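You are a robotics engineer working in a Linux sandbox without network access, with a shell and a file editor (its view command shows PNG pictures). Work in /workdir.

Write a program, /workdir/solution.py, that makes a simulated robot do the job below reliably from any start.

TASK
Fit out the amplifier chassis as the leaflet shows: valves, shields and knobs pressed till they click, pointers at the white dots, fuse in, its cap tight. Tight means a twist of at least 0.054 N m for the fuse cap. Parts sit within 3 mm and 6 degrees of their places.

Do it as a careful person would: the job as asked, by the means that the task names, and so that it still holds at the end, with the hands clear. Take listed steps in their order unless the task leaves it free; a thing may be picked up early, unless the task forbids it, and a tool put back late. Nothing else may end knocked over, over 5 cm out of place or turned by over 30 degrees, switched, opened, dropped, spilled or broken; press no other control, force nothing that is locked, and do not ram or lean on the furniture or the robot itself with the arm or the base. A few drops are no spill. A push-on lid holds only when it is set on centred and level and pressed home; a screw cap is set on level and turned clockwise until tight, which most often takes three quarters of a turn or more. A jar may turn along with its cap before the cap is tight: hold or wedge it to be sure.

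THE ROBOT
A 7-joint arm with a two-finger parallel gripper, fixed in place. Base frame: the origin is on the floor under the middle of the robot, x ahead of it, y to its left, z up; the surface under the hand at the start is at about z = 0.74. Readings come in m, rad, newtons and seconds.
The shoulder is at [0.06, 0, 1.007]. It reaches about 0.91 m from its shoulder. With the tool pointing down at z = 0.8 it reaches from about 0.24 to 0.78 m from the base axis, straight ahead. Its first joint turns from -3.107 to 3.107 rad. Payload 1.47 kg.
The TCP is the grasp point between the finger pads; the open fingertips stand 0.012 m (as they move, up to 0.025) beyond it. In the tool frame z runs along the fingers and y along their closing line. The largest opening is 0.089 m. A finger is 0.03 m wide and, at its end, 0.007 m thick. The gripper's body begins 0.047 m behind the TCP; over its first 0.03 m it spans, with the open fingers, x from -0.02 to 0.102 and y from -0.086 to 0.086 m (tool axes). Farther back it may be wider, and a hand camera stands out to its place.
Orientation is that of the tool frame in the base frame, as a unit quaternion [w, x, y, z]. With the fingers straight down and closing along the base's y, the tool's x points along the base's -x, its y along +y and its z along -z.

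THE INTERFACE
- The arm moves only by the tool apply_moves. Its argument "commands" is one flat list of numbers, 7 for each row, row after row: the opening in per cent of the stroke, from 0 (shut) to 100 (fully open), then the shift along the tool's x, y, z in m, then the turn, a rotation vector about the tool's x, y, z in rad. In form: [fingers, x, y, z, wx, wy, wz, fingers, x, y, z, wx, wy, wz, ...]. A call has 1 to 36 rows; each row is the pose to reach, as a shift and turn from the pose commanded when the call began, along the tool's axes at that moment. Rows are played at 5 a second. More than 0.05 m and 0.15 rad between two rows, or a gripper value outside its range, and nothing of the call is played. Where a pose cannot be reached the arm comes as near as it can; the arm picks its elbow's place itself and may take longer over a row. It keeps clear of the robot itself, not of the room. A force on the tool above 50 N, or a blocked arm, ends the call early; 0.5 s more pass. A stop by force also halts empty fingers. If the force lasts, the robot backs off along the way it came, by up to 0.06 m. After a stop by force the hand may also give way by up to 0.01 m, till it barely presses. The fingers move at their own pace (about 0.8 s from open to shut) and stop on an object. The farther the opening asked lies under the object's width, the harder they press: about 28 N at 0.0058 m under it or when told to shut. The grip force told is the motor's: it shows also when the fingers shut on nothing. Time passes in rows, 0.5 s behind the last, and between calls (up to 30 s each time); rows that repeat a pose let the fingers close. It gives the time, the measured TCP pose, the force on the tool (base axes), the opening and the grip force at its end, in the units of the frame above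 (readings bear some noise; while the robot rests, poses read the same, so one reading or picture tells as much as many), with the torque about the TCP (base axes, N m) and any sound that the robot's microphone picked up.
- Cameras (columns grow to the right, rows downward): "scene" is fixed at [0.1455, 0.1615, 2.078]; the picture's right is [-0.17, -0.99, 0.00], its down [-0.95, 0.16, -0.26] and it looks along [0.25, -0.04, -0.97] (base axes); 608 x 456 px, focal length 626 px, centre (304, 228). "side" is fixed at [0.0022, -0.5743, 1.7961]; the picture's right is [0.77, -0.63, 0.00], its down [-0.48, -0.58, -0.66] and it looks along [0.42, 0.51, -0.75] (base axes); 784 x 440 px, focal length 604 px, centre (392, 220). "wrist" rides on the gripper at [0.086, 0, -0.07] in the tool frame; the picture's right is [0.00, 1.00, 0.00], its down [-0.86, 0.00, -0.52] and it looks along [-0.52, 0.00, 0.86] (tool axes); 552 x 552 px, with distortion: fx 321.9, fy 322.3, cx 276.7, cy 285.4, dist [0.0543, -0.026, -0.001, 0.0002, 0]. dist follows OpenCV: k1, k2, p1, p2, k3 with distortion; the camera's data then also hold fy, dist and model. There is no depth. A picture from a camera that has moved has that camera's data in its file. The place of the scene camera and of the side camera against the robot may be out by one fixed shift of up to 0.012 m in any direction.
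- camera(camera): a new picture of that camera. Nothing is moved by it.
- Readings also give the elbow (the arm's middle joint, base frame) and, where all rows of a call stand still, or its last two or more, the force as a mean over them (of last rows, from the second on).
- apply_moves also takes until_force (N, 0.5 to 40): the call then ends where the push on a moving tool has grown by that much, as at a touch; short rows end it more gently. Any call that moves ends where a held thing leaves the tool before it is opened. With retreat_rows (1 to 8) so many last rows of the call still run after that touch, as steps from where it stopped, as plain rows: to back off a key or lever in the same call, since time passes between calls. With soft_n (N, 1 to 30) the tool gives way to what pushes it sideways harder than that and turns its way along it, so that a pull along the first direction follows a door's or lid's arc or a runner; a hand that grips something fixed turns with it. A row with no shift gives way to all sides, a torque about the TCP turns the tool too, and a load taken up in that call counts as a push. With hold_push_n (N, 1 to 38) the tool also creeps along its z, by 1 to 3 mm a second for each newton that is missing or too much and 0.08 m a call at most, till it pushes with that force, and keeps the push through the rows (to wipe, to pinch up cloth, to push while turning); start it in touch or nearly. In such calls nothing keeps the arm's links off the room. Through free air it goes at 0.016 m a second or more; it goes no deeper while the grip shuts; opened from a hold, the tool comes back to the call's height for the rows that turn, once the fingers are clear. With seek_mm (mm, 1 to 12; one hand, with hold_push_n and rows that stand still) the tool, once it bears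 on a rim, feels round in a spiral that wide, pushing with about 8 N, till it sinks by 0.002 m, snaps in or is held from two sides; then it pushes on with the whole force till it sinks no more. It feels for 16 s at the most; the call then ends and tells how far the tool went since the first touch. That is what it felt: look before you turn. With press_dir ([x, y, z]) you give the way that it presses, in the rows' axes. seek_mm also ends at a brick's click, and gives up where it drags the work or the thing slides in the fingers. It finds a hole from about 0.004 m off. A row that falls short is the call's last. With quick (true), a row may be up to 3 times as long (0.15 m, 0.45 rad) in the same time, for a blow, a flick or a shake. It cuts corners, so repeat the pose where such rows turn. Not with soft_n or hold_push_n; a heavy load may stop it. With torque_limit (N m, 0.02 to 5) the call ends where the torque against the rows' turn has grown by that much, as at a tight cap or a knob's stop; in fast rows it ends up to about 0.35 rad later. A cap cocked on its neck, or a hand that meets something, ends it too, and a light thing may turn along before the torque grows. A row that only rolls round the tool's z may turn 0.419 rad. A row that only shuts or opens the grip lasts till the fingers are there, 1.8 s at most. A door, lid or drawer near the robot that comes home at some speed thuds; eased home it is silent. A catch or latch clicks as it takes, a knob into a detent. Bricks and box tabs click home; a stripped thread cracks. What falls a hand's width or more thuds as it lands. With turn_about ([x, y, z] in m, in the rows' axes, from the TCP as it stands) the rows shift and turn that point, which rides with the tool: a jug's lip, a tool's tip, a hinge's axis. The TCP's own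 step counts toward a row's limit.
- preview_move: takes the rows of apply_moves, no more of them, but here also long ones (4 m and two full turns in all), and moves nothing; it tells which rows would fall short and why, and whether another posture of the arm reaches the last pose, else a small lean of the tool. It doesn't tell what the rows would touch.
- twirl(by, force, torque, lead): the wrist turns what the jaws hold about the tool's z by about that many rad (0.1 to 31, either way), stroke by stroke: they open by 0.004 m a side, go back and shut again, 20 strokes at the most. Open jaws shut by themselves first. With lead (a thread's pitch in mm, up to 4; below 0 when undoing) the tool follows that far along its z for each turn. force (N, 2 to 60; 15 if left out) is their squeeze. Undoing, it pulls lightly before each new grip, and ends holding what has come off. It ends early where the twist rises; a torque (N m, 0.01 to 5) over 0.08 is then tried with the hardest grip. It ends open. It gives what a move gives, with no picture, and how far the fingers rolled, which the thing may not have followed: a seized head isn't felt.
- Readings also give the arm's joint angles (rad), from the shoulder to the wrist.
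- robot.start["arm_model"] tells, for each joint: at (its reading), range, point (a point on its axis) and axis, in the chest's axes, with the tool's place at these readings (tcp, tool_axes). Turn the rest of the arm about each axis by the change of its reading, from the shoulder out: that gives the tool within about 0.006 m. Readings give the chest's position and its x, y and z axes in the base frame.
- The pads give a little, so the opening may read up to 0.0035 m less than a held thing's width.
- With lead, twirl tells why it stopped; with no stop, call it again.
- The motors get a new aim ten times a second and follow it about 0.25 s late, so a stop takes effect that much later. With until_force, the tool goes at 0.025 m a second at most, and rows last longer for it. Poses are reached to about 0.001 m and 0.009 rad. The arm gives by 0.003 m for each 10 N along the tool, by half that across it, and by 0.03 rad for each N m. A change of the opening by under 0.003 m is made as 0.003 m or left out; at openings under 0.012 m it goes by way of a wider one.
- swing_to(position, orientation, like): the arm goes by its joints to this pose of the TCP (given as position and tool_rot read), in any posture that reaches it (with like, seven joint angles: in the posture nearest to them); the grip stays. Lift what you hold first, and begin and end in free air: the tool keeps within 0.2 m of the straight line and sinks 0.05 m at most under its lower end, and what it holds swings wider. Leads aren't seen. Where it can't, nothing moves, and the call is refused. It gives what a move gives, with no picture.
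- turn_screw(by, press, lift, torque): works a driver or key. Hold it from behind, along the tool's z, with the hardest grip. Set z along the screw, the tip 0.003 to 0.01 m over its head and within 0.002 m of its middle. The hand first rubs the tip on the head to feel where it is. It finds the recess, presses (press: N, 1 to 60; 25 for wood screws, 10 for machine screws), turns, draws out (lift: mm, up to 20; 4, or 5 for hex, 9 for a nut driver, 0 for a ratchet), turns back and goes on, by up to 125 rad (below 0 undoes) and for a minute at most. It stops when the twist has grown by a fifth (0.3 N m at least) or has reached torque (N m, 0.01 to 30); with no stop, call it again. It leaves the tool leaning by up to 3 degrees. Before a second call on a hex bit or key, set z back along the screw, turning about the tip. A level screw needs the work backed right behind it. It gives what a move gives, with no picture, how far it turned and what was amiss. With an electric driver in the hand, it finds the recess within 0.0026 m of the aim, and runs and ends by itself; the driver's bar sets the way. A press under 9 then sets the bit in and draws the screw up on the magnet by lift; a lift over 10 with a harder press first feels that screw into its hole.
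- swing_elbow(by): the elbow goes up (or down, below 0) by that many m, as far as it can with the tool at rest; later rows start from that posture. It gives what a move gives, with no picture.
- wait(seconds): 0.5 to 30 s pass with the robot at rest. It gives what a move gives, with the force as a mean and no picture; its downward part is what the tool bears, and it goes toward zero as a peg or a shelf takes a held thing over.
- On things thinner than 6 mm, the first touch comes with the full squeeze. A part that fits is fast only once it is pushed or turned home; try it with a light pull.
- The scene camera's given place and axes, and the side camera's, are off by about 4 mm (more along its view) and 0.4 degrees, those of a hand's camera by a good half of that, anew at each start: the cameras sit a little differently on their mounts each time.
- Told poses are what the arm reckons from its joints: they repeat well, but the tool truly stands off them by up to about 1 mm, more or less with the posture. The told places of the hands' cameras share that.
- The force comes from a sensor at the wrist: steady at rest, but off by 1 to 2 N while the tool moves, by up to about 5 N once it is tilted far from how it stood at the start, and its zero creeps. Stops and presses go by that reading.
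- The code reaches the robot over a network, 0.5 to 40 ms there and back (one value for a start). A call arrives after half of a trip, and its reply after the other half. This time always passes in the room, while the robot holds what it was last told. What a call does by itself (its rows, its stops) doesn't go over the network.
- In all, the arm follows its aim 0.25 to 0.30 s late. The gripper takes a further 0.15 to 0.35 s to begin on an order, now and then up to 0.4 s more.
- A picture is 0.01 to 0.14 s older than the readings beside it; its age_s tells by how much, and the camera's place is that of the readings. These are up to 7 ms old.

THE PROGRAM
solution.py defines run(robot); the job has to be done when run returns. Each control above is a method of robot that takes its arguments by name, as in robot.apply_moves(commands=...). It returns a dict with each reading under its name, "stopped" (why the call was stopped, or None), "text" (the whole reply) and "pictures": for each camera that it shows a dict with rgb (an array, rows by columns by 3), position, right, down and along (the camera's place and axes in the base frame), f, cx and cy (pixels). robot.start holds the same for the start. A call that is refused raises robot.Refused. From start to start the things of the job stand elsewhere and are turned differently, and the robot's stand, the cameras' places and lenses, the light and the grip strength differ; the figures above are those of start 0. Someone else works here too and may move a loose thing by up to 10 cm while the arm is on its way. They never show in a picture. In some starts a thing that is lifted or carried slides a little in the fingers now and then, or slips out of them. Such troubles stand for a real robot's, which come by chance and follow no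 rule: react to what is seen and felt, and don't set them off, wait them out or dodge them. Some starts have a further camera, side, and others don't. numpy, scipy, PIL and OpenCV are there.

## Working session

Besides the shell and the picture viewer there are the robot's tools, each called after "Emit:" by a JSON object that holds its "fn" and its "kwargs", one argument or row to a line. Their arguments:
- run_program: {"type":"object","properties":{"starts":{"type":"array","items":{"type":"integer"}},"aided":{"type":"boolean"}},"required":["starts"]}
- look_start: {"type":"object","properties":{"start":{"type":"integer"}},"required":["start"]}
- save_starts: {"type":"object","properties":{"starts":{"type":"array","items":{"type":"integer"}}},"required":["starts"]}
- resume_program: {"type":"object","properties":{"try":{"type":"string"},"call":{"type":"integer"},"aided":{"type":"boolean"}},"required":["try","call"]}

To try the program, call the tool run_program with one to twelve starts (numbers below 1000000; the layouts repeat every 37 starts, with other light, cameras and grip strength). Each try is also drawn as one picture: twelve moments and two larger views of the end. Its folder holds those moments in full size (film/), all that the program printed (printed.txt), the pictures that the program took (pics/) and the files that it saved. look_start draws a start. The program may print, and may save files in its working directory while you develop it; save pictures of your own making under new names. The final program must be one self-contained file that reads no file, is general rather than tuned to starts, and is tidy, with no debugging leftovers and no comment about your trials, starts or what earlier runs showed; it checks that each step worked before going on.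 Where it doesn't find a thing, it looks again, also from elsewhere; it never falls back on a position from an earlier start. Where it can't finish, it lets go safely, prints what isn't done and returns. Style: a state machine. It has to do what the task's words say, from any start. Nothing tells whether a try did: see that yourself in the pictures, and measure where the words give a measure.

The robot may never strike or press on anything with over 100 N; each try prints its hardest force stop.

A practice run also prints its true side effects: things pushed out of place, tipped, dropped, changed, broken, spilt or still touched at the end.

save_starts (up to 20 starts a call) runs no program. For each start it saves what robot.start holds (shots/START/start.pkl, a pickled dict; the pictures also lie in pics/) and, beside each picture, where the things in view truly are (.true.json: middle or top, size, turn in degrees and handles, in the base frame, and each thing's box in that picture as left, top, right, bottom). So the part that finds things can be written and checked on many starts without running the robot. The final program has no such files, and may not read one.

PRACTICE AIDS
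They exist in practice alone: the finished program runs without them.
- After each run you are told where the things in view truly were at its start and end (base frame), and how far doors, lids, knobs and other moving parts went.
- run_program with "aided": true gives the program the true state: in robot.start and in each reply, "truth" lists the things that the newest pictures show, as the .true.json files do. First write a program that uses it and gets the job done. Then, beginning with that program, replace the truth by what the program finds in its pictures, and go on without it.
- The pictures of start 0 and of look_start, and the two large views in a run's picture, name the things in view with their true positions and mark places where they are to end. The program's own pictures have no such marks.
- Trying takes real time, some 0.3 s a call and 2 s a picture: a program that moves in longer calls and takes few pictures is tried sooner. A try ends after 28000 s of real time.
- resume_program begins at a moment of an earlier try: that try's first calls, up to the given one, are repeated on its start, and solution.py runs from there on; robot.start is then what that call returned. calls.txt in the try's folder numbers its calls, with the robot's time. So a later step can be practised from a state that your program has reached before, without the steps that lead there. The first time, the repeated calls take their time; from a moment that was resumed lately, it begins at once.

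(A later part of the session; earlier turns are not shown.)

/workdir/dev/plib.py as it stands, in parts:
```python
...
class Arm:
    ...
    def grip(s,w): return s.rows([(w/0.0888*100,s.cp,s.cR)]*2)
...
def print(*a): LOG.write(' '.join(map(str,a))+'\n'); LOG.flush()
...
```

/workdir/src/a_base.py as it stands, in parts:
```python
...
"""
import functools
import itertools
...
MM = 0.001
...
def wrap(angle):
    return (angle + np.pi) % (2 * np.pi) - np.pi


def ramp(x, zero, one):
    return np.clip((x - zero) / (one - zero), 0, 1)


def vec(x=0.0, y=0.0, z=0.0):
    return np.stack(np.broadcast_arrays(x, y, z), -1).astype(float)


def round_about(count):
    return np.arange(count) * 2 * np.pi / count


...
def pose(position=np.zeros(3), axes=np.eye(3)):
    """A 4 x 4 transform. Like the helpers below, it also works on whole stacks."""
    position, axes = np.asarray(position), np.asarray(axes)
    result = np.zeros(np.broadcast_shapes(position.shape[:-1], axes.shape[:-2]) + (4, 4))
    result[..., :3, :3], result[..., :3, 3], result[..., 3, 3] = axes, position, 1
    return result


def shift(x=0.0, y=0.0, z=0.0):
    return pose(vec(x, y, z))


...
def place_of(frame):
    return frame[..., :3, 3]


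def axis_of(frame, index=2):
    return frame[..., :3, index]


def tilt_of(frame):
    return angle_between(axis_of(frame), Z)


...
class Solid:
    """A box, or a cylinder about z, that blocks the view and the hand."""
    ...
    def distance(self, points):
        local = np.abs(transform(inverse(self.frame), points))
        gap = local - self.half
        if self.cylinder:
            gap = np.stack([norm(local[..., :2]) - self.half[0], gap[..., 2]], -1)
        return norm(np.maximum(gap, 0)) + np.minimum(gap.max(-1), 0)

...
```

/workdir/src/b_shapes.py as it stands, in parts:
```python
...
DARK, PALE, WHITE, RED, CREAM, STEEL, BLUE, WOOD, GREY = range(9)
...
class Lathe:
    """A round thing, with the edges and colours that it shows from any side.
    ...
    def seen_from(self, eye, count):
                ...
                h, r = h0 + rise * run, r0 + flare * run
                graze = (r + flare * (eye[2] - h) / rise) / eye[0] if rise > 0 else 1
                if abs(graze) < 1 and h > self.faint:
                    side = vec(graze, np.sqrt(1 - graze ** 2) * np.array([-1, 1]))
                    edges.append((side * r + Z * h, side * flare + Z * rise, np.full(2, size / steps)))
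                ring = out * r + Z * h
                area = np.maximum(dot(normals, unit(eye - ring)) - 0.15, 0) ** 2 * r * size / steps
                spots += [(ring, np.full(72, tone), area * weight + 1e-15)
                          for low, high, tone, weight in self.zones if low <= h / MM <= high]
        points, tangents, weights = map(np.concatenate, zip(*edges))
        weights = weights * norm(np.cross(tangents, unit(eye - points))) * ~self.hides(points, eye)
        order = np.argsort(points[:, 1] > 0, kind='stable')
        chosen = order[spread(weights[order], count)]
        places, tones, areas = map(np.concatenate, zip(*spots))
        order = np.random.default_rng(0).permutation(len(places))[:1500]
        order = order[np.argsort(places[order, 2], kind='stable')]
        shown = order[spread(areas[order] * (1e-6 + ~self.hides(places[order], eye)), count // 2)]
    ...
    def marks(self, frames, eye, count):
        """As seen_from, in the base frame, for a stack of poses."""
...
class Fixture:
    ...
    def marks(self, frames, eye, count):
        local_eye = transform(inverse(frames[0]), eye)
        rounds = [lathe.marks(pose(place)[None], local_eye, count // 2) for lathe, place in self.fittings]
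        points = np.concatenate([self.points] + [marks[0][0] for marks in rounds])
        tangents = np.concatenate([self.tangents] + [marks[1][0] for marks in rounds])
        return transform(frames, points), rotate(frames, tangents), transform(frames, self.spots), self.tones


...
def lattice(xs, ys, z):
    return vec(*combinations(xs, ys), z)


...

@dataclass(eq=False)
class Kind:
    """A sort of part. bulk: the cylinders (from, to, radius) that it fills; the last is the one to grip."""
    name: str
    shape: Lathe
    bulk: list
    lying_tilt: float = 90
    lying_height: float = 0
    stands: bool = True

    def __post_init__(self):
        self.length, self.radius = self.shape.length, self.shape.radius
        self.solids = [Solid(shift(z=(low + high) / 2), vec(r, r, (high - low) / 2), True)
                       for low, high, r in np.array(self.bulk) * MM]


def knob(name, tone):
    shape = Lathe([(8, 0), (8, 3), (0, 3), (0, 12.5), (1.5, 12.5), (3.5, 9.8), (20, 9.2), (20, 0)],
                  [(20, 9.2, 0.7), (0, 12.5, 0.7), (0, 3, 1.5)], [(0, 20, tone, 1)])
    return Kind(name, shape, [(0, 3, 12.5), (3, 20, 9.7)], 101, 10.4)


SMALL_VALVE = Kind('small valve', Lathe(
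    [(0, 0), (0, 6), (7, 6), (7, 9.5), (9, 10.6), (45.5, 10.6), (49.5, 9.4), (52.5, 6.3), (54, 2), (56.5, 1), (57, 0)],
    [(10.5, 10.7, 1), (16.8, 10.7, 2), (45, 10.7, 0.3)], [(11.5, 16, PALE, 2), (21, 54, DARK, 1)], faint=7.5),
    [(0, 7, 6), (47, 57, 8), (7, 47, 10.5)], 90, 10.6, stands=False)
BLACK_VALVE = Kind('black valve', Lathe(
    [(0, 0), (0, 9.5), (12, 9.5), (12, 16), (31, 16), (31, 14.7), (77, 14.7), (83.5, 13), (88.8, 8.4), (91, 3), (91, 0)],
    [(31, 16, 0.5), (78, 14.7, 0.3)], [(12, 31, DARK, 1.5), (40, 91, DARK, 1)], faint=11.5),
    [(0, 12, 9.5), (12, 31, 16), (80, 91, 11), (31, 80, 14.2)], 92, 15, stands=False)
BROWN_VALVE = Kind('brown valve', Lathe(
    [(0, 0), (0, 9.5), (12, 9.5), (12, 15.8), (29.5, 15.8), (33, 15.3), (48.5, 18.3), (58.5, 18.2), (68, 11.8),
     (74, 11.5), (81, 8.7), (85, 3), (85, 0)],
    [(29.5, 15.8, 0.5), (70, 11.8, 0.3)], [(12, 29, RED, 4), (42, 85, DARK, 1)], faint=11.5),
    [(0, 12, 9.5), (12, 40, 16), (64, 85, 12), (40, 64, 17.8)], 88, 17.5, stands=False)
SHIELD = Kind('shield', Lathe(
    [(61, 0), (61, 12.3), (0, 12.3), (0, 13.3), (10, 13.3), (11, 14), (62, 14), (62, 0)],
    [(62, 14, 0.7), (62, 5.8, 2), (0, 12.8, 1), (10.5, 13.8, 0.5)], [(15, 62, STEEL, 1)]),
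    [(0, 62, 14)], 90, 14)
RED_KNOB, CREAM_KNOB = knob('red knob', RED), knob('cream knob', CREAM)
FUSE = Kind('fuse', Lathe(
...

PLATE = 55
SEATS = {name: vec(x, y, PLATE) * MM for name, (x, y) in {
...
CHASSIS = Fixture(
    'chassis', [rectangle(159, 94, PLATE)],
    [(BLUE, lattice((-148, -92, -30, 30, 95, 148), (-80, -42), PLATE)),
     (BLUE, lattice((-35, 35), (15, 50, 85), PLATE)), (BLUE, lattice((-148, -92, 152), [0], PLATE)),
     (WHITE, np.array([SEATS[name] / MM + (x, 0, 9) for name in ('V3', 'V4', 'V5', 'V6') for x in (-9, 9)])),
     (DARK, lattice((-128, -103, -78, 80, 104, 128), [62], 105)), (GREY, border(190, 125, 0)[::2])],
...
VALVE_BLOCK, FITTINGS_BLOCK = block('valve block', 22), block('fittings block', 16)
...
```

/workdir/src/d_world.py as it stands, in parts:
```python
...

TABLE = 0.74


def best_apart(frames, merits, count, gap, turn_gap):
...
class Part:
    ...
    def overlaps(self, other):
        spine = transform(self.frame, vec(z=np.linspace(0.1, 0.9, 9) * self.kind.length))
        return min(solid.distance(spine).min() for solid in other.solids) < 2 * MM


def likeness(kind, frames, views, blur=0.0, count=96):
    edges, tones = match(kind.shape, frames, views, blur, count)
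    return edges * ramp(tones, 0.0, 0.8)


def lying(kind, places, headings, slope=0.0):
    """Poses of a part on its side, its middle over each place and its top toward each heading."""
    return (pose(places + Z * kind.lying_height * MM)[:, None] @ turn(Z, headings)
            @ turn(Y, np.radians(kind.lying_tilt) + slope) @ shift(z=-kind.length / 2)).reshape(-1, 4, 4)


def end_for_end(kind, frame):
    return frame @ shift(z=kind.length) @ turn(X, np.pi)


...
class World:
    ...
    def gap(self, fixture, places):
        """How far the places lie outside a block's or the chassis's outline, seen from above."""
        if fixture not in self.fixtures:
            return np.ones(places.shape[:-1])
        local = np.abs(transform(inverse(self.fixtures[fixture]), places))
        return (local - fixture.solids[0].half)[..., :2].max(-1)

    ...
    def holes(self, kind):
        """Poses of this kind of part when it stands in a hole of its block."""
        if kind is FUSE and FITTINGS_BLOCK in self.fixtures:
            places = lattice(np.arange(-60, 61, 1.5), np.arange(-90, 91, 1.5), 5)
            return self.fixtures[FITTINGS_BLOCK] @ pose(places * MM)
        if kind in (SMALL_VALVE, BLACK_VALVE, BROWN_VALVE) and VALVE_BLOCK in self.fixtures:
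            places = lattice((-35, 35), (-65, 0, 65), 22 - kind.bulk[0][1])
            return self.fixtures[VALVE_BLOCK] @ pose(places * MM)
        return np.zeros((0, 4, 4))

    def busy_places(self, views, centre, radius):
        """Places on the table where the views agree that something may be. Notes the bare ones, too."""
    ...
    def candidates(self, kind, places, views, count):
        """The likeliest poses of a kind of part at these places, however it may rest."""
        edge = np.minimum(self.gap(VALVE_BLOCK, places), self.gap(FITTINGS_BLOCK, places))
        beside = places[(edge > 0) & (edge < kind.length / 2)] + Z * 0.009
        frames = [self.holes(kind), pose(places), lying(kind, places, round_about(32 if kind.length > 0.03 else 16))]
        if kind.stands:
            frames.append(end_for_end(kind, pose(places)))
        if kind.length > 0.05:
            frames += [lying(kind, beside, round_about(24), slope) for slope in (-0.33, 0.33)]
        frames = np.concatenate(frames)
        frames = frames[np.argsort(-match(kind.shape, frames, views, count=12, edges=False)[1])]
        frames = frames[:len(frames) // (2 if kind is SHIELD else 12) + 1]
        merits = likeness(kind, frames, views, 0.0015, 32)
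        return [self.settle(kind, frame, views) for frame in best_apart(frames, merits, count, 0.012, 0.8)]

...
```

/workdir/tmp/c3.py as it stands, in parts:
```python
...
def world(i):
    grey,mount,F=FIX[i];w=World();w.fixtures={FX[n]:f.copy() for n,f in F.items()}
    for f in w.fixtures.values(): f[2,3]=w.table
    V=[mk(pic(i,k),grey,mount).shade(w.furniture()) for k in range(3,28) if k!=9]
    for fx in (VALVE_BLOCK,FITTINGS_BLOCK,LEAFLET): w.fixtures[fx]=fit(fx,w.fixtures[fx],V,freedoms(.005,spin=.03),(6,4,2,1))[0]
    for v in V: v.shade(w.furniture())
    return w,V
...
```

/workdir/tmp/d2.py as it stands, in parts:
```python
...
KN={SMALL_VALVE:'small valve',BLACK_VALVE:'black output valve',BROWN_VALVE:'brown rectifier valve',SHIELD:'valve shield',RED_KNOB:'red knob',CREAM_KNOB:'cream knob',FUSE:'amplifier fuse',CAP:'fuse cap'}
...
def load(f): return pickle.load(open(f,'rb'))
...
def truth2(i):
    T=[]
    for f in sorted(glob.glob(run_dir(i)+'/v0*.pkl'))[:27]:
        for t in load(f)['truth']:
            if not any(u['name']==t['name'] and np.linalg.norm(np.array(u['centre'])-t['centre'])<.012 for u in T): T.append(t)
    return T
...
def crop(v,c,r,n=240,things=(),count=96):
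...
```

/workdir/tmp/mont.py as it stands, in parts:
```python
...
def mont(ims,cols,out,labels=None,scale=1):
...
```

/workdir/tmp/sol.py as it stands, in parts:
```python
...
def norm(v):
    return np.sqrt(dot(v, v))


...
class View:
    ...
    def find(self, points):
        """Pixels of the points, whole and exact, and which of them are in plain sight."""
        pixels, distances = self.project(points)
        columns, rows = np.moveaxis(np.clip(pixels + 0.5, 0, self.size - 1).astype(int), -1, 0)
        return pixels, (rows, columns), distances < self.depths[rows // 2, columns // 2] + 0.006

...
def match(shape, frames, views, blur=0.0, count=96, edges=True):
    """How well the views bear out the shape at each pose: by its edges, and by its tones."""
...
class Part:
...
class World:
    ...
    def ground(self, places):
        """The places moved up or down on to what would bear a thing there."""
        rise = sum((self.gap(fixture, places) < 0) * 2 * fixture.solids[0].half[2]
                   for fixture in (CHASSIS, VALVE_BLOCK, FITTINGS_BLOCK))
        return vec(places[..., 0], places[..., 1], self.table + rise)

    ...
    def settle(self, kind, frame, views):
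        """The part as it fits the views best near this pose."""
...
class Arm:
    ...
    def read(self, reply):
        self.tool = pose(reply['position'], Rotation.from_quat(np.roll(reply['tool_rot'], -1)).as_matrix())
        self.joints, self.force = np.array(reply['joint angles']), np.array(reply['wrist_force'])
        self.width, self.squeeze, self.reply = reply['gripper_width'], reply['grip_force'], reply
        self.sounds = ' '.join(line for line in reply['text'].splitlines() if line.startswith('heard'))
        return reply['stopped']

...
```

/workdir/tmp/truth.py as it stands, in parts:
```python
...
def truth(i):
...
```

View /workdir/tmp/a.png

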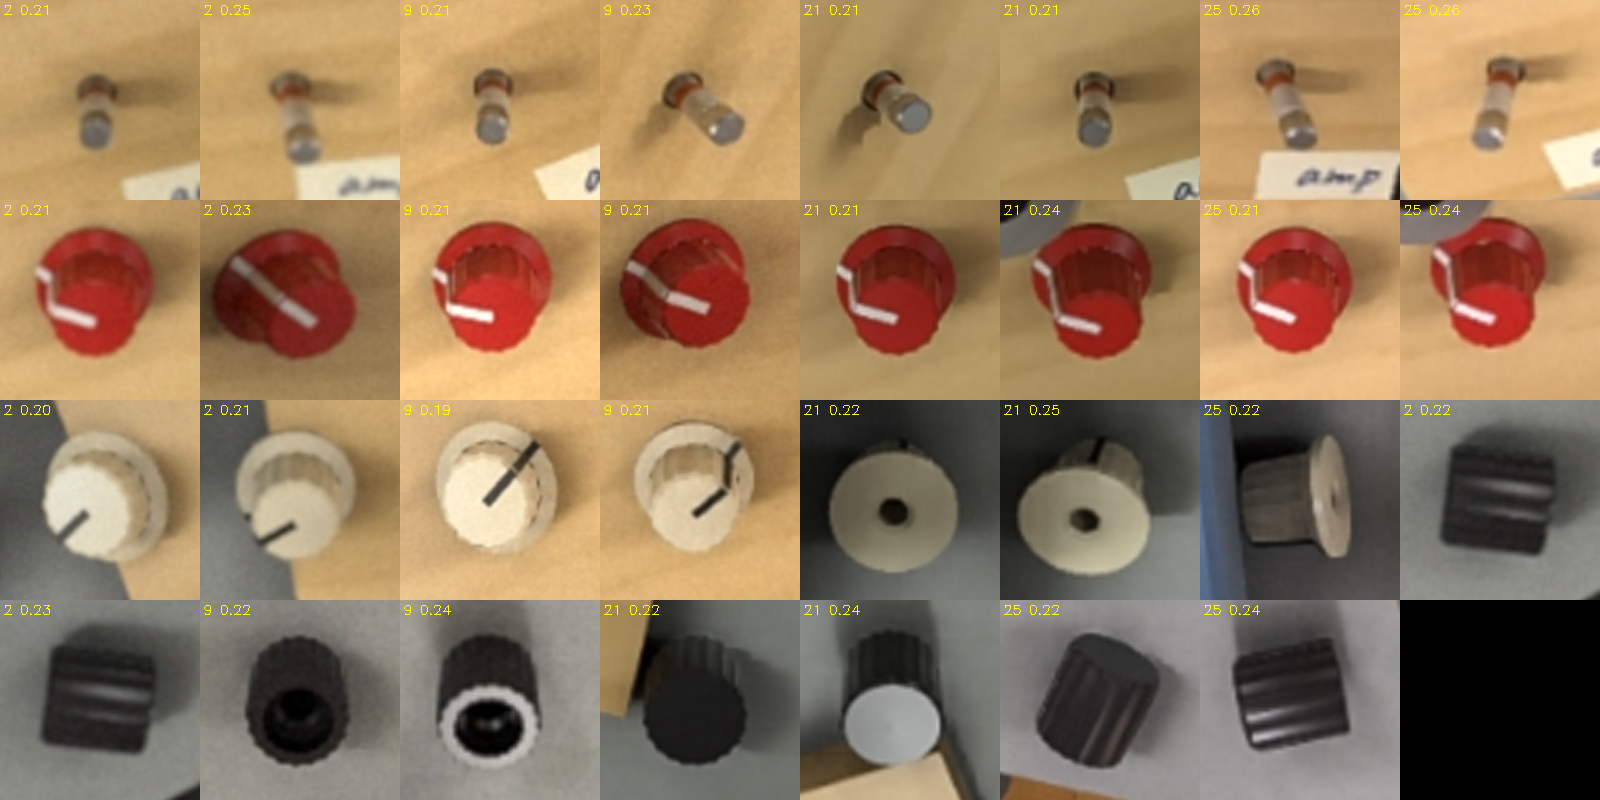

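```bash
cd /workdir/tmp && cat c5.py; python - <<'E'
from truth import *
for i in range(0,37,3):
    T=truth(i);b=[t for t in T if t['name']=='fittings block'][0];a=np.radians(b['yaw']);R=np.array([[np.cos(a),np.sin(a)],[-np.sin(a),np.cos(a)]])
    print(i,[(t['name'][-6:],(R@(np.array(t['centre'][:2])-b['centre'][:2])*1000).round().tolist()) for t in T if t['tilt']==0 and t['foot_top_z'][0] in(.745,.756)])
E
```

```text
from c3 import *
def dome(a0,r,a1,n=4): return [(a0+(a1-a0)*np.sin(x),r*np.cos(x)) for x in np.linspace(0,np.pi/2,n+1)]
M={
'small valve':(dict(R=10.4,lo=11,hi=17.5,d0=45,d1=54.3,g=44),lambda R,lo,hi,d0,d1,g:Lathe([(0,0),(0,6),(7,6),(7,R-1),(9,R)]+dome(d0,R,d1),[(lo,R+.1,1),(hi,R+.1,1.5),(g,R+.1,.7)],faint=7.5)),
'black output valve':(dict(B=16,lo=12,hi=31,R=14,d0=78,d1=91,g=76),lambda B,lo,hi,R,d0,d1,g:Lathe([(0,0),(0,9.5),(lo,9.5),(lo,B),(hi,B),(hi,R)]+dome(d0,R,d1),[(hi,B,.7),(lo,B,.5),(g,R+.1,.7)],faint=9)),
'brown rectifier valve':(dict(B=16,hi=29,N=13.5,a=52,R=18.3,s=68,D=12.5,d0=74,d1=85),lambda B,hi,N,a,R,s,D,d0,d1:Lathe([(0,0),(0,9.5),(12,9.5),(12,B),(hi,B),(hi,N),(a-5,R),(a+5,R),(s,D)]+dome(d0,D,d1),[(hi,B,.7),(s+2,D+.1,.7)],faint=9)),
'valve shield':(dict(C=13.3,c=10.5,R=14,L=62,h=5.8),lambda C,c,R,L,h:Lathe([(L-1,0),(L-1,C-.8),(0,C-.8),(0,C),(c-.5,C),(c+.5,R),(L,R),(L,0)],[(L,R,.7),(L,h,2),(0,C-.4,1),(c,R,.5)])),
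'cream knob':(dict(S=12.5,h=1.5,h2=3.5,B=9.8,R=9.2,L=20),lambda S,h,h2,B,R,L:Lathe([(0,0),(0,S),(h,S),(h2,B),(L,R),(L,0)],[(L,R,.7),(h2,B+.1,.5)])),
'fuse cap':(dict(R=10.8,R2=10.8,L=23,b=7.5),lambda R,R2,L,b:Lathe([(8,0),(8,b),(0,b),(0,R),(L,R2),(L,0)],[(L,R2,.3),(0,b,.7)])),
'amplifier fuse':(dict(R=3.1,L=32,c=26,hi=18,lo=14),lambda R,L,c,hi,lo:Lathe([(0,0),(0,R),(L,R),(L,0)],[(c,R,1),(hi,R,1),(lo,R,1)],faint=11))}
M['red knob']=M['cream knob']
def small(v,c):
    v.tones=np.zeros((1,1,9),np.uint8);return v
I={n:[] for n in M}
for i in (2,4,13,14,17,21,24,25):
    T=truth2(i);w,V=world(i);D=load(f'det{i}.pkl')
    t=[t for t in T if 'amplifier fuse'==t['name']][0];D.append((t['name'],pose([*t['centre'][:2],w.table+.005])))
    for n,f in D:
        if n.split()[0] not in sys.argv[1:]: continue
        kind=[k for k in KN if KN[k]==n][0];c=Part(kind,f).middle
        U=[v for v in V[6:12]+V[18:] if v.find(kind.shape.marks(f[None],v.eye,32)[0][0])[2].mean()>.6 and norm(v.eye-c)<.3]
        for v in U: v.tones=v.rgb=v.contrast=None
        if len(U)>1: I[n].append([f,U])
for n,(par,make) in M.items():
    if not I[n]: continue
    def score(p):
        l=make(**p);s=np.zeros(2)
        for f,U in I[n]:
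            for v in U: s+=np.ravel(v.edge_match(*l.marks(f[None],v.eye,96)[:2],0))
        return s[0]/s[1]
    for rnd,st in enumerate((1.,.5,.25)):
        l=make(**par)
        for x in I[n]: x[0]=fit(l,x[0],x[1],freedoms(.002,.001,.03,.05) if 1<tilt_of(x[0])<2.2 else freedoms(.002,.0003),(2,1.2,1))[0]
        best=score(par)
        if rnd==0:b0=best
        for k in par:
            for sg in (1,-1):
                for _ in range(4):
                    q=dict(par);q[k]+=sg*st*(2 if par[k]>25 else 1)
                    s=score(q) if q[k]>0 else 0
                    if s>best: best,par=s,q
                    else: break
    print(n,len(I[n]),'%.3f->%.3f'%(b0,best),par,flush=True)
0 [('r fuse', [-35.0, -62.0]), ('se cap', [35.0, -62.0]), ('d knob', [35.0, -0.0]), ('shield', [-35.0, 66.0]), ('shield', [35.0, 65.0])]Traceback (most recent call last):
  File "<stdin>", line 3, in <module>
IndexError: list index out of range
```

```bash
cd /workdir/tmp && export OMP_NUM_THREADS=1; python - <<'E'
from truth import *
for i in range(0,37,2):
    T=truth(i);b=[t for t in T if t['name']=='fittings block']
    if not b: continue
    b=b[0];a=np.radians(b['yaw']);R=np.array([[np.cos(a),np.sin(a)],[-np.sin(a),np.cos(a)]])
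    print(i,[(t['name'][-6:],(R@(np.array(t['centre'][:2])-b['centre'][:2])*1000).round().tolist()) for t in T if t['tilt']==0 and t['name'] in('amplifier fuse','red knob')],end=' ')
E
sed -i "s/dict(S=12.5,h=1.5,h2=3.5,B=9.8,R=9.2,L=20)/dict(S=12.5,h=1.5,h2=4.5,B=10,R=9.2,L=20)/" c5.py; time python c5.py cream red
```

```text
0 [('r fuse', [-35.0, -62.0]), ('d knob', [35.0, -0.0])] 2 [('r fuse', [-35.0, -62.0]), ('d knob', [35.0, -0.0])] 10 [('r fuse', [-35.0, -61.0]), ('d knob', [35.0, 1.0])] 14 [('r fuse', [-34.0, -62.0]), ('d knob', [35.0, 0.0])] 18 [('r fuse', [-35.0, -62.0]), ('d knob', [35.0, 1.0])] 22 [('r fuse', [-36.0, -61.0]), ('d knob', [35.0, -0.0])] 26 [('r fuse', [-35.0, -62.0]), ('d knob', [35.0, -1.0])] 28 [('r fuse', [-35.0, -63.0]), ('d knob', [35.0, -0.0])] 34 [('r fuse', [-35.0, -63.0]), ('d knob', [35.0, 0.0])] 36 [('r fuse', [-35.0, -62.0]), ('d knob', [35.0, -0.0])] 
real	0m20.863s
user	0m20.349s
sys	0m0.482s
```

```bash
cd /workdir/tmp && export OMP_NUM_THREADS=1; python - <<'E'
from c3 import *
for i in (2,21): print([n for n,f in load(f'det{i}.pkl')])
w,V=world(2)
for n,f in load('det2.pkl'):
    kind=[k for k in KN if KN[k]==n][0];c=Part(kind,f).middle
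    if 'knob' in n: print([(round(v.find(kind.shape.marks(f[None],v.eye,32)[0][0])[2].mean(),1),round(norm(v.eye-c),2)) for v in V[6:12]+V[18:]])
E
sed -i 's/norm(v.eye-c)<.3\]/norm(v.eye-c)<.36]/' c5.py; python c5.py cream red fuse
```

```text
['small valve', 'small valve', 'small valve', 'black output valve', 'black output valve', 'brown rectifier valve', 'valve shield', 'valve shield', 'red knob', 'cream knob', 'fuse cap']
['small valve', 'small valve', 'small valve', 'black output valve', 'black output valve', 'brown rectifier valve', 'valve shield', 'valve shield', 'red knob', 'cream knob', 'fuse cap']
[(np.float64(0.0), np.float64(0.54)), (np.float64(0.0), np.float64(0.47)), (np.float64(0.0), np.float64(0.53)), (np.float64(0.0), np.float64(0.75)), (np.float64(0.0), np.float64(0.76)), (np.float64(0.0), np.float64(0.75)), (np.float64(1.0), np.float64(0.32)), (np.float64(1.0), np.float64(0.28)), (np.float64(1.0), np.float64(0.32)), (np.float64(1.0), np.float64(0.35)), (np.float64(1.0), np.float64(0.32)), (np.float64(1.0), np.float64(0.35))]
[(np.float64(0.0), np.float64(0.46)), (np.float64(0.0), np.float64(0.39)), (np.float64(0.0), np.float64(0.45)), (np.float64(0.0), np.float64(0.65)), (np.float64(0.0), np.float64(0.67)), (np.float64(0.0), np.float64(0.66)), (np.float64(1.0), np.float64(0.36)), (np.float64(1.0), np.float64(0.34)), (np.float64(1.0), np.float64(0.36)), (np.float64(1.0), np.float64(0.31)), (np.float64(1.0), np.float64(0.27)), (np.float64(1.0), np.float64(0.31))]
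cream knob 8 0.593->0.623 {'S': 13.25, 'h': 2.75, 'h2': 4.75, 'B': 9.75, 'R': 9.2, 'L': 20.25}
fuse cap 8 0.757->0.774 {'R': 9.8, 'R2': 10.55, 'L': 23, 'b': 6.75}
red knob 8 0.546->0.658 {'S': 13.5, 'h': 2.0, 'h2': 8.0, 'B': 11.25, 'R': 8.95, 'L': 20.25}
```

```bash
cd /workdir && python - <<'E'
s=open('src/b_shapes.py').read()
a=s.index("@dataclass(eq=False)\nclass Kind");b=s.index("PLATE = 55")
s=s[:a]+'''@dataclass(eq=False)
class Kind:
    """A sort of part.

    bulk: the cylinders (from, to, radius) that it fills; the last is the one to grip.
    rest: the tilt (degrees) and the height of its middle when it lies on its side.
    par: how well its shape usually matches its pictures.
    hold: the height above its foot at which the fingertips are best put.
    """
    name: str
    shape: Lathe
    bulk: list
    rest: tuple
    par: float
    hold: float
    stands: bool = True

    def __post_init__(self):
        self.length, self.radius, self.width = self.shape.length, self.shape.radius, 2 * self.bulk[-1][2] * MM
        self.solids = [Solid(shift(z=(low + high) / 2), vec(r, r, (high - low) / 2), True)
                       for low, high, r in np.array(self.bulk) * MM]


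def knob(name, tone):
    shape = Lathe([(8, 0), (8, 3), (0, 3), (0, 13.2), (2.3, 13.2), (5, 10.1), (20, 9.1), (20, 0)],
                  [(20, 9.1, 0.7), (0, 13.2, 0.7), (0, 3, 1.5), (5, 10.2, 0.2)], [(0, 20, tone, 1)])
    return Kind(name, shape, [(0, 5, 12.5), (5, 20, 9.7)], (101, 11.3), par=0.6, hold=7)


SMALL_VALVE = Kind('small valve', Lathe(
    [(0, 0), (0, 6), (7, 6), (7, 9.5), (9, 10.6), (45.5, 10.6), (49.5, 9.4), (52.5, 6.3), (54, 2), (56.5, 1), (57, 0)],
    [(10.5, 10.7, 1), (16.8, 10.7, 2), (45, 10.7, 0.3)], [(11.5, 16, PALE, 2), (21, 54, DARK, 1)], faint=7.5),
    [(0, 7, 6), (47, 57, 8), (7, 47, 10.5)], (90, 10.6), par=0.55, hold=26, stands=False)
BLACK_VALVE = Kind('black valve', Lathe(
    [(0, 0), (0, 9.5), (12, 9.5), (12, 16), (31, 16), (31, 14.7), (77, 14.7), (83.5, 13), (88.8, 8.4), (91, 3), (91, 0)],
    [(31, 16, 0.5), (78, 14.7, 0.3)], [(12, 31, DARK, 1.5), (40, 91, DARK, 1)], faint=11.5),
    [(0, 12, 9.5), (12, 31, 16), (80, 91, 11), (31, 80, 14.2)], (92, 15), par=0.68, hold=55, stands=False)
BROWN_VALVE = Kind('brown valve', Lathe(
    [(0, 0), (0, 9.5), (12, 9.5), (12, 15.8), (29.5, 15.8), (33, 15.3), (48.5, 18.3), (58.5, 18.2), (68, 11.8),
     (74, 11.5), (81, 8.7), (85, 3), (85, 0)],
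    [(29.5, 15.8, 0.5), (70, 11.8, 0.3)], [(12, 29, RED, 4), (42, 85, DARK, 1)], faint=11.5),
    [(0, 12, 9.5), (12, 40, 16), (64, 85, 12), (40, 64, 17.8)], (88, 17.5), par=0.4, hold=42, stands=False)
SHIELD = Kind('shield', Lathe(
    [(61, 0), (61, 12.3), (0, 12.3), (0, 13.3), (10, 13.3), (11, 14), (62, 14), (62, 0)],
    [(62, 14, 0.7), (62, 5.8, 2), (0, 12.8, 1), (10.5, 13.8, 0.5)], [(15, 62, STEEL, 1)]),
    [(0, 10, 13.5), (10, 62, 14)], (90, 14), par=0.55, hold=32)
RED_KNOB, CREAM_KNOB = knob('red knob', RED), knob('cream knob', CREAM)
FUSE = Kind('fuse', Lathe(
    [(0, 0), (0, 3.1), (32, 3.1), (32, 0)],
    [(32, 3.1, 1), (26, 3.1, 0.5), (17.5, 3.1, 1), (6, 3.1, 0.5), (0, 3.1, 1)],
    [(0, 0, STEEL, 1), (14.5, 16.5, RED, 1), (32, 32, STEEL, 1)]),
    [(0, 32, 3.2)], (90, 3.2), par=0.4, hold=21, stands=False)
CAP = Kind('fuse cap', Lathe(
    [(8, 0), (8, 7), (0, 7), (0, 10.2), (1.5, 10.7), (22, 10.7), (23, 10.2), (23, 0)],
    [(23, 10.3, 0.3), (0, 7, 0.7)], [(0, 22.5, DARK, 1), (22.5, 23, DARK, 0.3)]),
    [(0, 23, 10.8)], (89, 10.8), par=0.78, hold=10)
KNOBS = RED_KNOB, CREAM_KNOB

'''+s[b:]
s=s.replace("if low <= h / MM <= high]","if low - 0.01 < h / MM < high + 0.01]")
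s=s.replace('''SOCKETS = {'V1\'''','''LEAFLET_STEPS = [(SMALL_VALVE, 'V1'), (SMALL_VALVE, 'V2'), (SMALL_VALVE, 'V3'), (SHIELD, 'V1'), (SHIELD, 'V2'),
                 (BROWN_VALVE, 'V6'), (BLACK_VALVE, 'V4'), (BLACK_VALVE, 'V5'), (RED_KNOB, 'VOLUME'),
                 (CREAM_KNOB, 'TONE'), (FUSE, 'FUSE'), (CAP, 'FUSE')]
SOCKETS = {'V1\'''')
open('src/b_shapes.py','w').write(s)
s=open('src/d_world.py').read()
s=s.replace("kind.lying_height","kind.rest[1]").replace("kind.lying_tilt","kind.rest[0]")
s=s.replace('''            places = lattice(np.arange(-60, 61, 1.5), np.arange(-90, 91, 1.5), 5)
            return self.fixtures[FITTINGS_BLOCK] @ pose(places * MM)''','''            return self.fixtures[FITTINGS_BLOCK] @ pose(vec((-35, 35), (-62, 62), 5) * MM)''')
a=s.index("        frames = [self.holes(kind)");b=s.index("        merits = likeness(kind, frames, views, 0.0015, 32)")
s=s[:a]+'''        frames = [lying(kind, places, round_about(32 if kind.length > 0.03 else 16))]
        if kind.length > 0.05:
            frames += [lying(kind, beside, round_about(24), slope) for slope in (-0.33, 0.33)]
        frames = np.concatenate(frames)
        frames = frames[np.argsort(-match(kind.shape, frames, views, count=12, edges=False)[1])]
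        frames = [frames[:len(frames) // (2 if kind is SHIELD else 12) + 1], self.holes(kind), pose(places)]
        frames = np.concatenate(frames + [end_for_end(kind, pose(places))] * kind.stands)
'''+s[b:]
s=s.rstrip('\n')+'''

    def missing(self):
        """The kinds of part of which fewer are known than the leaflet calls for."""
        needed = collections.Counter(kind for kind, _ in LEAFLET_STEPS)
        return list(needed - collections.Counter(part.kind for part in self.parts))

    def take_in(self, kinds, places, views):
        """Adds the missing parts of these kinds that the views show at these places."""
        for part in self.parts:
            places = places[np.min([solid.distance(places + Z * 0.008) for solid in part.solids], 0) > 0.004]
        found = [part for kind in self.missing() if kind in kinds and len(places)
                 for part in self.candidates(kind, places, views, 10) if part.merit > CONVINCING]
        for part in sorted(found, key=lambda part: -part.merit * part.kind.length ** 0.15):
            if part.kind in self.missing() and not any(part.overlaps(other) for other in self.parts):
                self.parts.append(part)


'''
s=s.replace("    return edges * ramp(tones, 0.0, 0.8)","    return edges * ramp(tones, 0.0, 0.8) / kind.par").replace("TABLE = 0.74\n","TABLE = 0.74\nCONVINCING = 0.58\n")
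open('src/d_world.py','w').write(s)
s=open('src/a_base.py').read().replace("import functools","import collections\nimport functools");open('src/a_base.py','w').write(s)
E
./build.sh dev/hook.py dev/q1.py; cd tmp; cat > c6.py <<'E'
from c3 import *
for i in map(int,sys.argv[1:]):
    T=truth2(i);w,V=world(i);t0=time.time()
    for fx,kinds in ((VALVE_BLOCK,list(KN)[:3]),(FITTINGS_BLOCK,list(KN)[3:])):
      c=place_of(w.fixtures[fx]);U=min((V[6:12],V[18:24]),key=lambda U:norm(U[0].eye-c))
      P=w.busy_places(U,c,.25);P=P[(w.gap(fx,P)<.12)&(w.gap(CHASSIS,P)>0)]
      w.take_in(kinds,P,U)
    s=''
    for p in w.parts:
        t=min(T,key=lambda t:norm(p.middle-t['centre']));d=norm(p.middle-t['centre'])*1000;ok=t['name']==KN[p.kind] and d<6
        s+=f" {p.kind.name[:2]}{p.kind.name[-1]}{p.merit*100:.0f}"+('' if ok else '!!')+(f"(t{np.degrees(tilt_of(p.frame)):.0f}/{t['tilt']})" if ok and abs(np.degrees(tilt_of(p.frame))-t['tilt'])>6 else '')
        if 50<t['tilt']<130: a=axis_of(p.frame);s+=f"[{np.degrees(wrap(np.arctan2(a[1],a[0])-np.radians(t['yaw']))):.0f}]"
    print(i,s,[k.name for k in w.missing()],'%.0fs'%(time.time()-t0));pickle.dump([(KN[p.kind],p.frame) for p in w.parts],open(f'det{i}.pkl','wb'))
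E
export OMP_NUM_THREADS=1; python c6.py 1 2 4 13 14 17 > o1 & python c6.py 20 21 22 24 25 31 33 > o2; wait; cat o1 o2
```

```text
1  ble117 ble112 bre97 sme100[-89] sme97[0] sme93 reb113 crb111[101] fue91 shd81 fup93 shd78 [] 22s
2  ble109 bre92 ble89[83] sme94 sme90 sme85 crb105 reb103 fup98[-89] shd81[90] fue81 shd65[-167] [] 15s
4  ble116 bre102 sme103 sme103 sme101 ble78[-82] shd105[-90] fup111 fue102 reb107 crb104 shd62!![96] [] 13s
13  ble117 bre108 sme111[90] sme102[89] sme101 ble88[-54] reb107 fup103 shd82 crb96[-88] shd76 fue84 [] 13s
14  ble113 ble113 bre101 sme92[91] sme90[-0] sme88 fup111 shd92[90] reb101 crb97 fue74!![19] ['shield'] 11s
17  ble116 bre105 sme105 sme102[90] ble91[91] sme95[-1] shd124[9] reb109 fup100 fue92 crb96 ['shield'] 12s
20  ble118 bre100 sme104 sme101[92] sme94 ble79[83] shd93[-3] reb110 fue99 fup103 crb103 shd84 [] 22s
21  ble116 ble115 bre104 sme106 sme100 sme92[0] crb131 reb107 shd88[35] fue91 fup91 shd76 [] 12s
22  ble112 bre103 ble96[82] sme102[0] sme90 sme90 shd94[89] reb106 shd86 fue95 crb100 fup95 [] 13s
24  ble113 bre104 sme105[-91] sme97[-90] sme94 ble83[82] shd95[89] reb105 fue95 fup97 crb98 ['shield'] 13s
25  ble113 sme118[-91] bre110 sme108 ble96[90] sme91 fup108[89] crb108[-101] reb107 fue96 shd84 shd83 [] 12s
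31  ble112 ble110 bre101 sme88 sme87[-0] sme79[91] shd104[-90] fup101 shd86[-91] reb101 crb97 fue79 [] 12s
33  ble114 sme96 bre90 sme92 sme89 ble76[64] fup102(t0/180) reb104 shd87(t105/73)[-44] crb101 shd85 fue88 [] 11s
```

```bash
cd /workdir/tmp; cat > c7.py <<'E'
from c3 import *
ims=[];L=[]
for i,n in ((4,'valve shield'),(14,'valve shield'),(17,'valve shield'),(24,'valve shield'),(14,'amplifier fuse'),(33,'fuse cap')):
    T=truth2(i);w,V=world(i);kind=[k for k in KN if KN[k]==n][0]
    t=[t for t in T if t['name']==n and t['tilt'] in(0,180)][0];c=np.array(t['centre'])
    U=min((V[6:12],V[18:24]),key=lambda U:norm(U[0].eye-c));f=pose(w.ground(c)-Z*(.011*(kind is FUSE)))
    if t['tilt']: f=end_for_end(kind,f)
    p=w.settle(kind,f,U);print(i,p.merit,match(kind.shape,p.frame[None],U))
    for v in U: ims.append(crop(v,c,kind.length*.5+.012,150,[(kind.shape,p.frame)]*(v is U[0] or v is U[3]),40))
mont(ims,12,'a.png')
E
rm -f a.png; python c7.py
```

```text
4 0.8382115358019149 (array([0.48]), array([0.77], dtype=float32))
14 0.8466898604155065 (array([0.48]), array([0.78], dtype=float32))
17 0.8103740568598593 (array([0.47]), array([0.77], dtype=float32))
24 0.8075143733451 (array([0.45]), array([0.78], dtype=float32))
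14 0.737285758679033 (array([0.33]), array([0.72], dtype=float32))
33 0.9952218406454928 (array([0.78]), array([0.95], dtype=float32))
```

View /workdir/tmp/a.png

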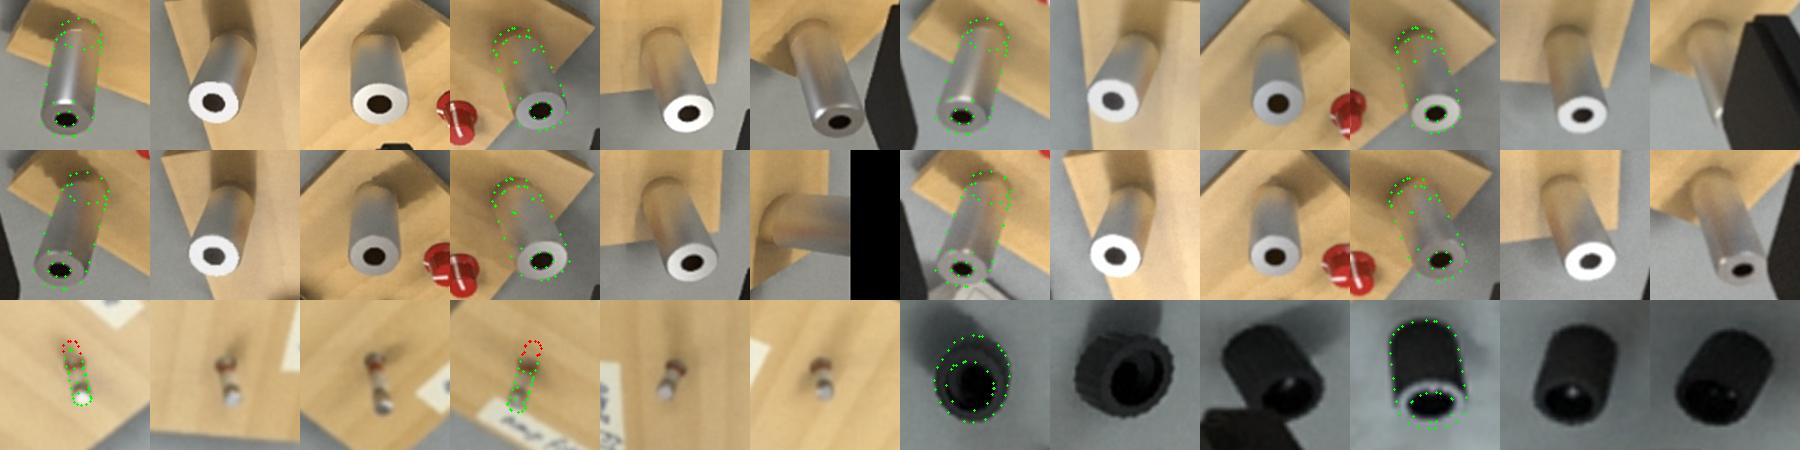

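```bash
cd /workdir; cat dev/p5.py; ls runs/007*/; grep -h -A14 -m1 -i "press" runs/007*/log.txt | cut -c1-220 | head -50
```

```text
def W(x,y): return np.array([0.485+y,-x])
def run(robot):
    a=Arm(robot);M=robot.start['arm_model']
    R=down(-2.356)
    which=0 if robot.start['position'][1]>0.15 and robot.start['position'][1]<0.16 else 1
    if a.q[6]>0: a.go([.43,0,1.0],down(2.0))
    a.go([.43,.0,.97],R)
    def job(name,src,foot,ztip,d,dst,rim,low,Rp=R,Rd=R,top=None):
        print('==',name)
        a.go([*src,0.95],Rp,g=(d+.018)/.0888*100)
        a.go([*src,ztip+tip(d)],Rp)
        a.rows([(max(0,d-.008)/.0888*100,a.cp,a.cR)])
        x=Rp[:,0];off=Rd[:2,0]*(x[:2]@(a.p[:2]-src));h=a.p[2]-foot
        a.go([*src,0.97],Rp);a.go([*dst+off,0.97],Rd)
        v=comp(M,a.q,a.R)@[0,0,-1]
        for e in (-4,-3,-2,-1.3,-.7,.7,1.3,2,3,4,0) if 'shield' not in name else (-2,-1,1,2,0):
            p=np.array([*dst+off+[0,e/1000],rim+h+0.004])
            a.go(p,Rd);a.go(p-[0,0,.004],Rd);p0=a.p.copy()
            a.go(a.cp+v*low,Rd,dl=0.0015,hold=1)
            print(e,'from',np.round((p0[:2]-dst-off)*1000,1),'to',np.round((a.p[:2]-dst-off)*1000,1),'foot %.4f'%(a.p[2]-h),a.f,'snap' in a.o['text'])
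            if e: a.go(p,Rd,dl=0.003)
        a.rows([((d+.008)/.0888*100,a.cp,a.cR)])
        if top:
            a.go([*dst,top+0.044],Rd); a.rows([(0,a.cp,a.cR)]);a.go([*dst,top+0.03],Rd)
            a.go(a.cp+v*32,dl=0.002);print(a.f,'snap' in a.o['text']);a.go(a.cp-v*32,dl=0.004)
        a.go([*dst,0.97],Rd)
    if which==0:
        job('small valve',(0.428,0.246),.755,0.780,0.022,W(-.122,-.006),0.804,8,top=.854)
        job('valve shield',(0.545,-0.315),.756,0.785,0.028,W(-.122,-.006),0.803,8)
        job('brown rectifier valve',(0.4925,0.246),.75,0.795,0.037,W(0,.06),0.808,8)
    else:
        job('red knob',(0.481,-0.324),.756,0.763,0.019,W(-.122,-.064),0.809,8)
        job('amplifier fuse',(0.410,-0.263),.745,0.767,0.006,W(.126,-.064),0.805,8)
        job('fuse cap',(0.420,-0.333),.756,0.763,0.022,W(.126,-.064),0.805,8)
runs/007_start11/:
calls.txt
film
film.png
log.txt
pics
printed.txt
solution.py

runs/007_start48/:
calls.txt
film
film.png
log.txt
pics
printed.txt
solution.py
```

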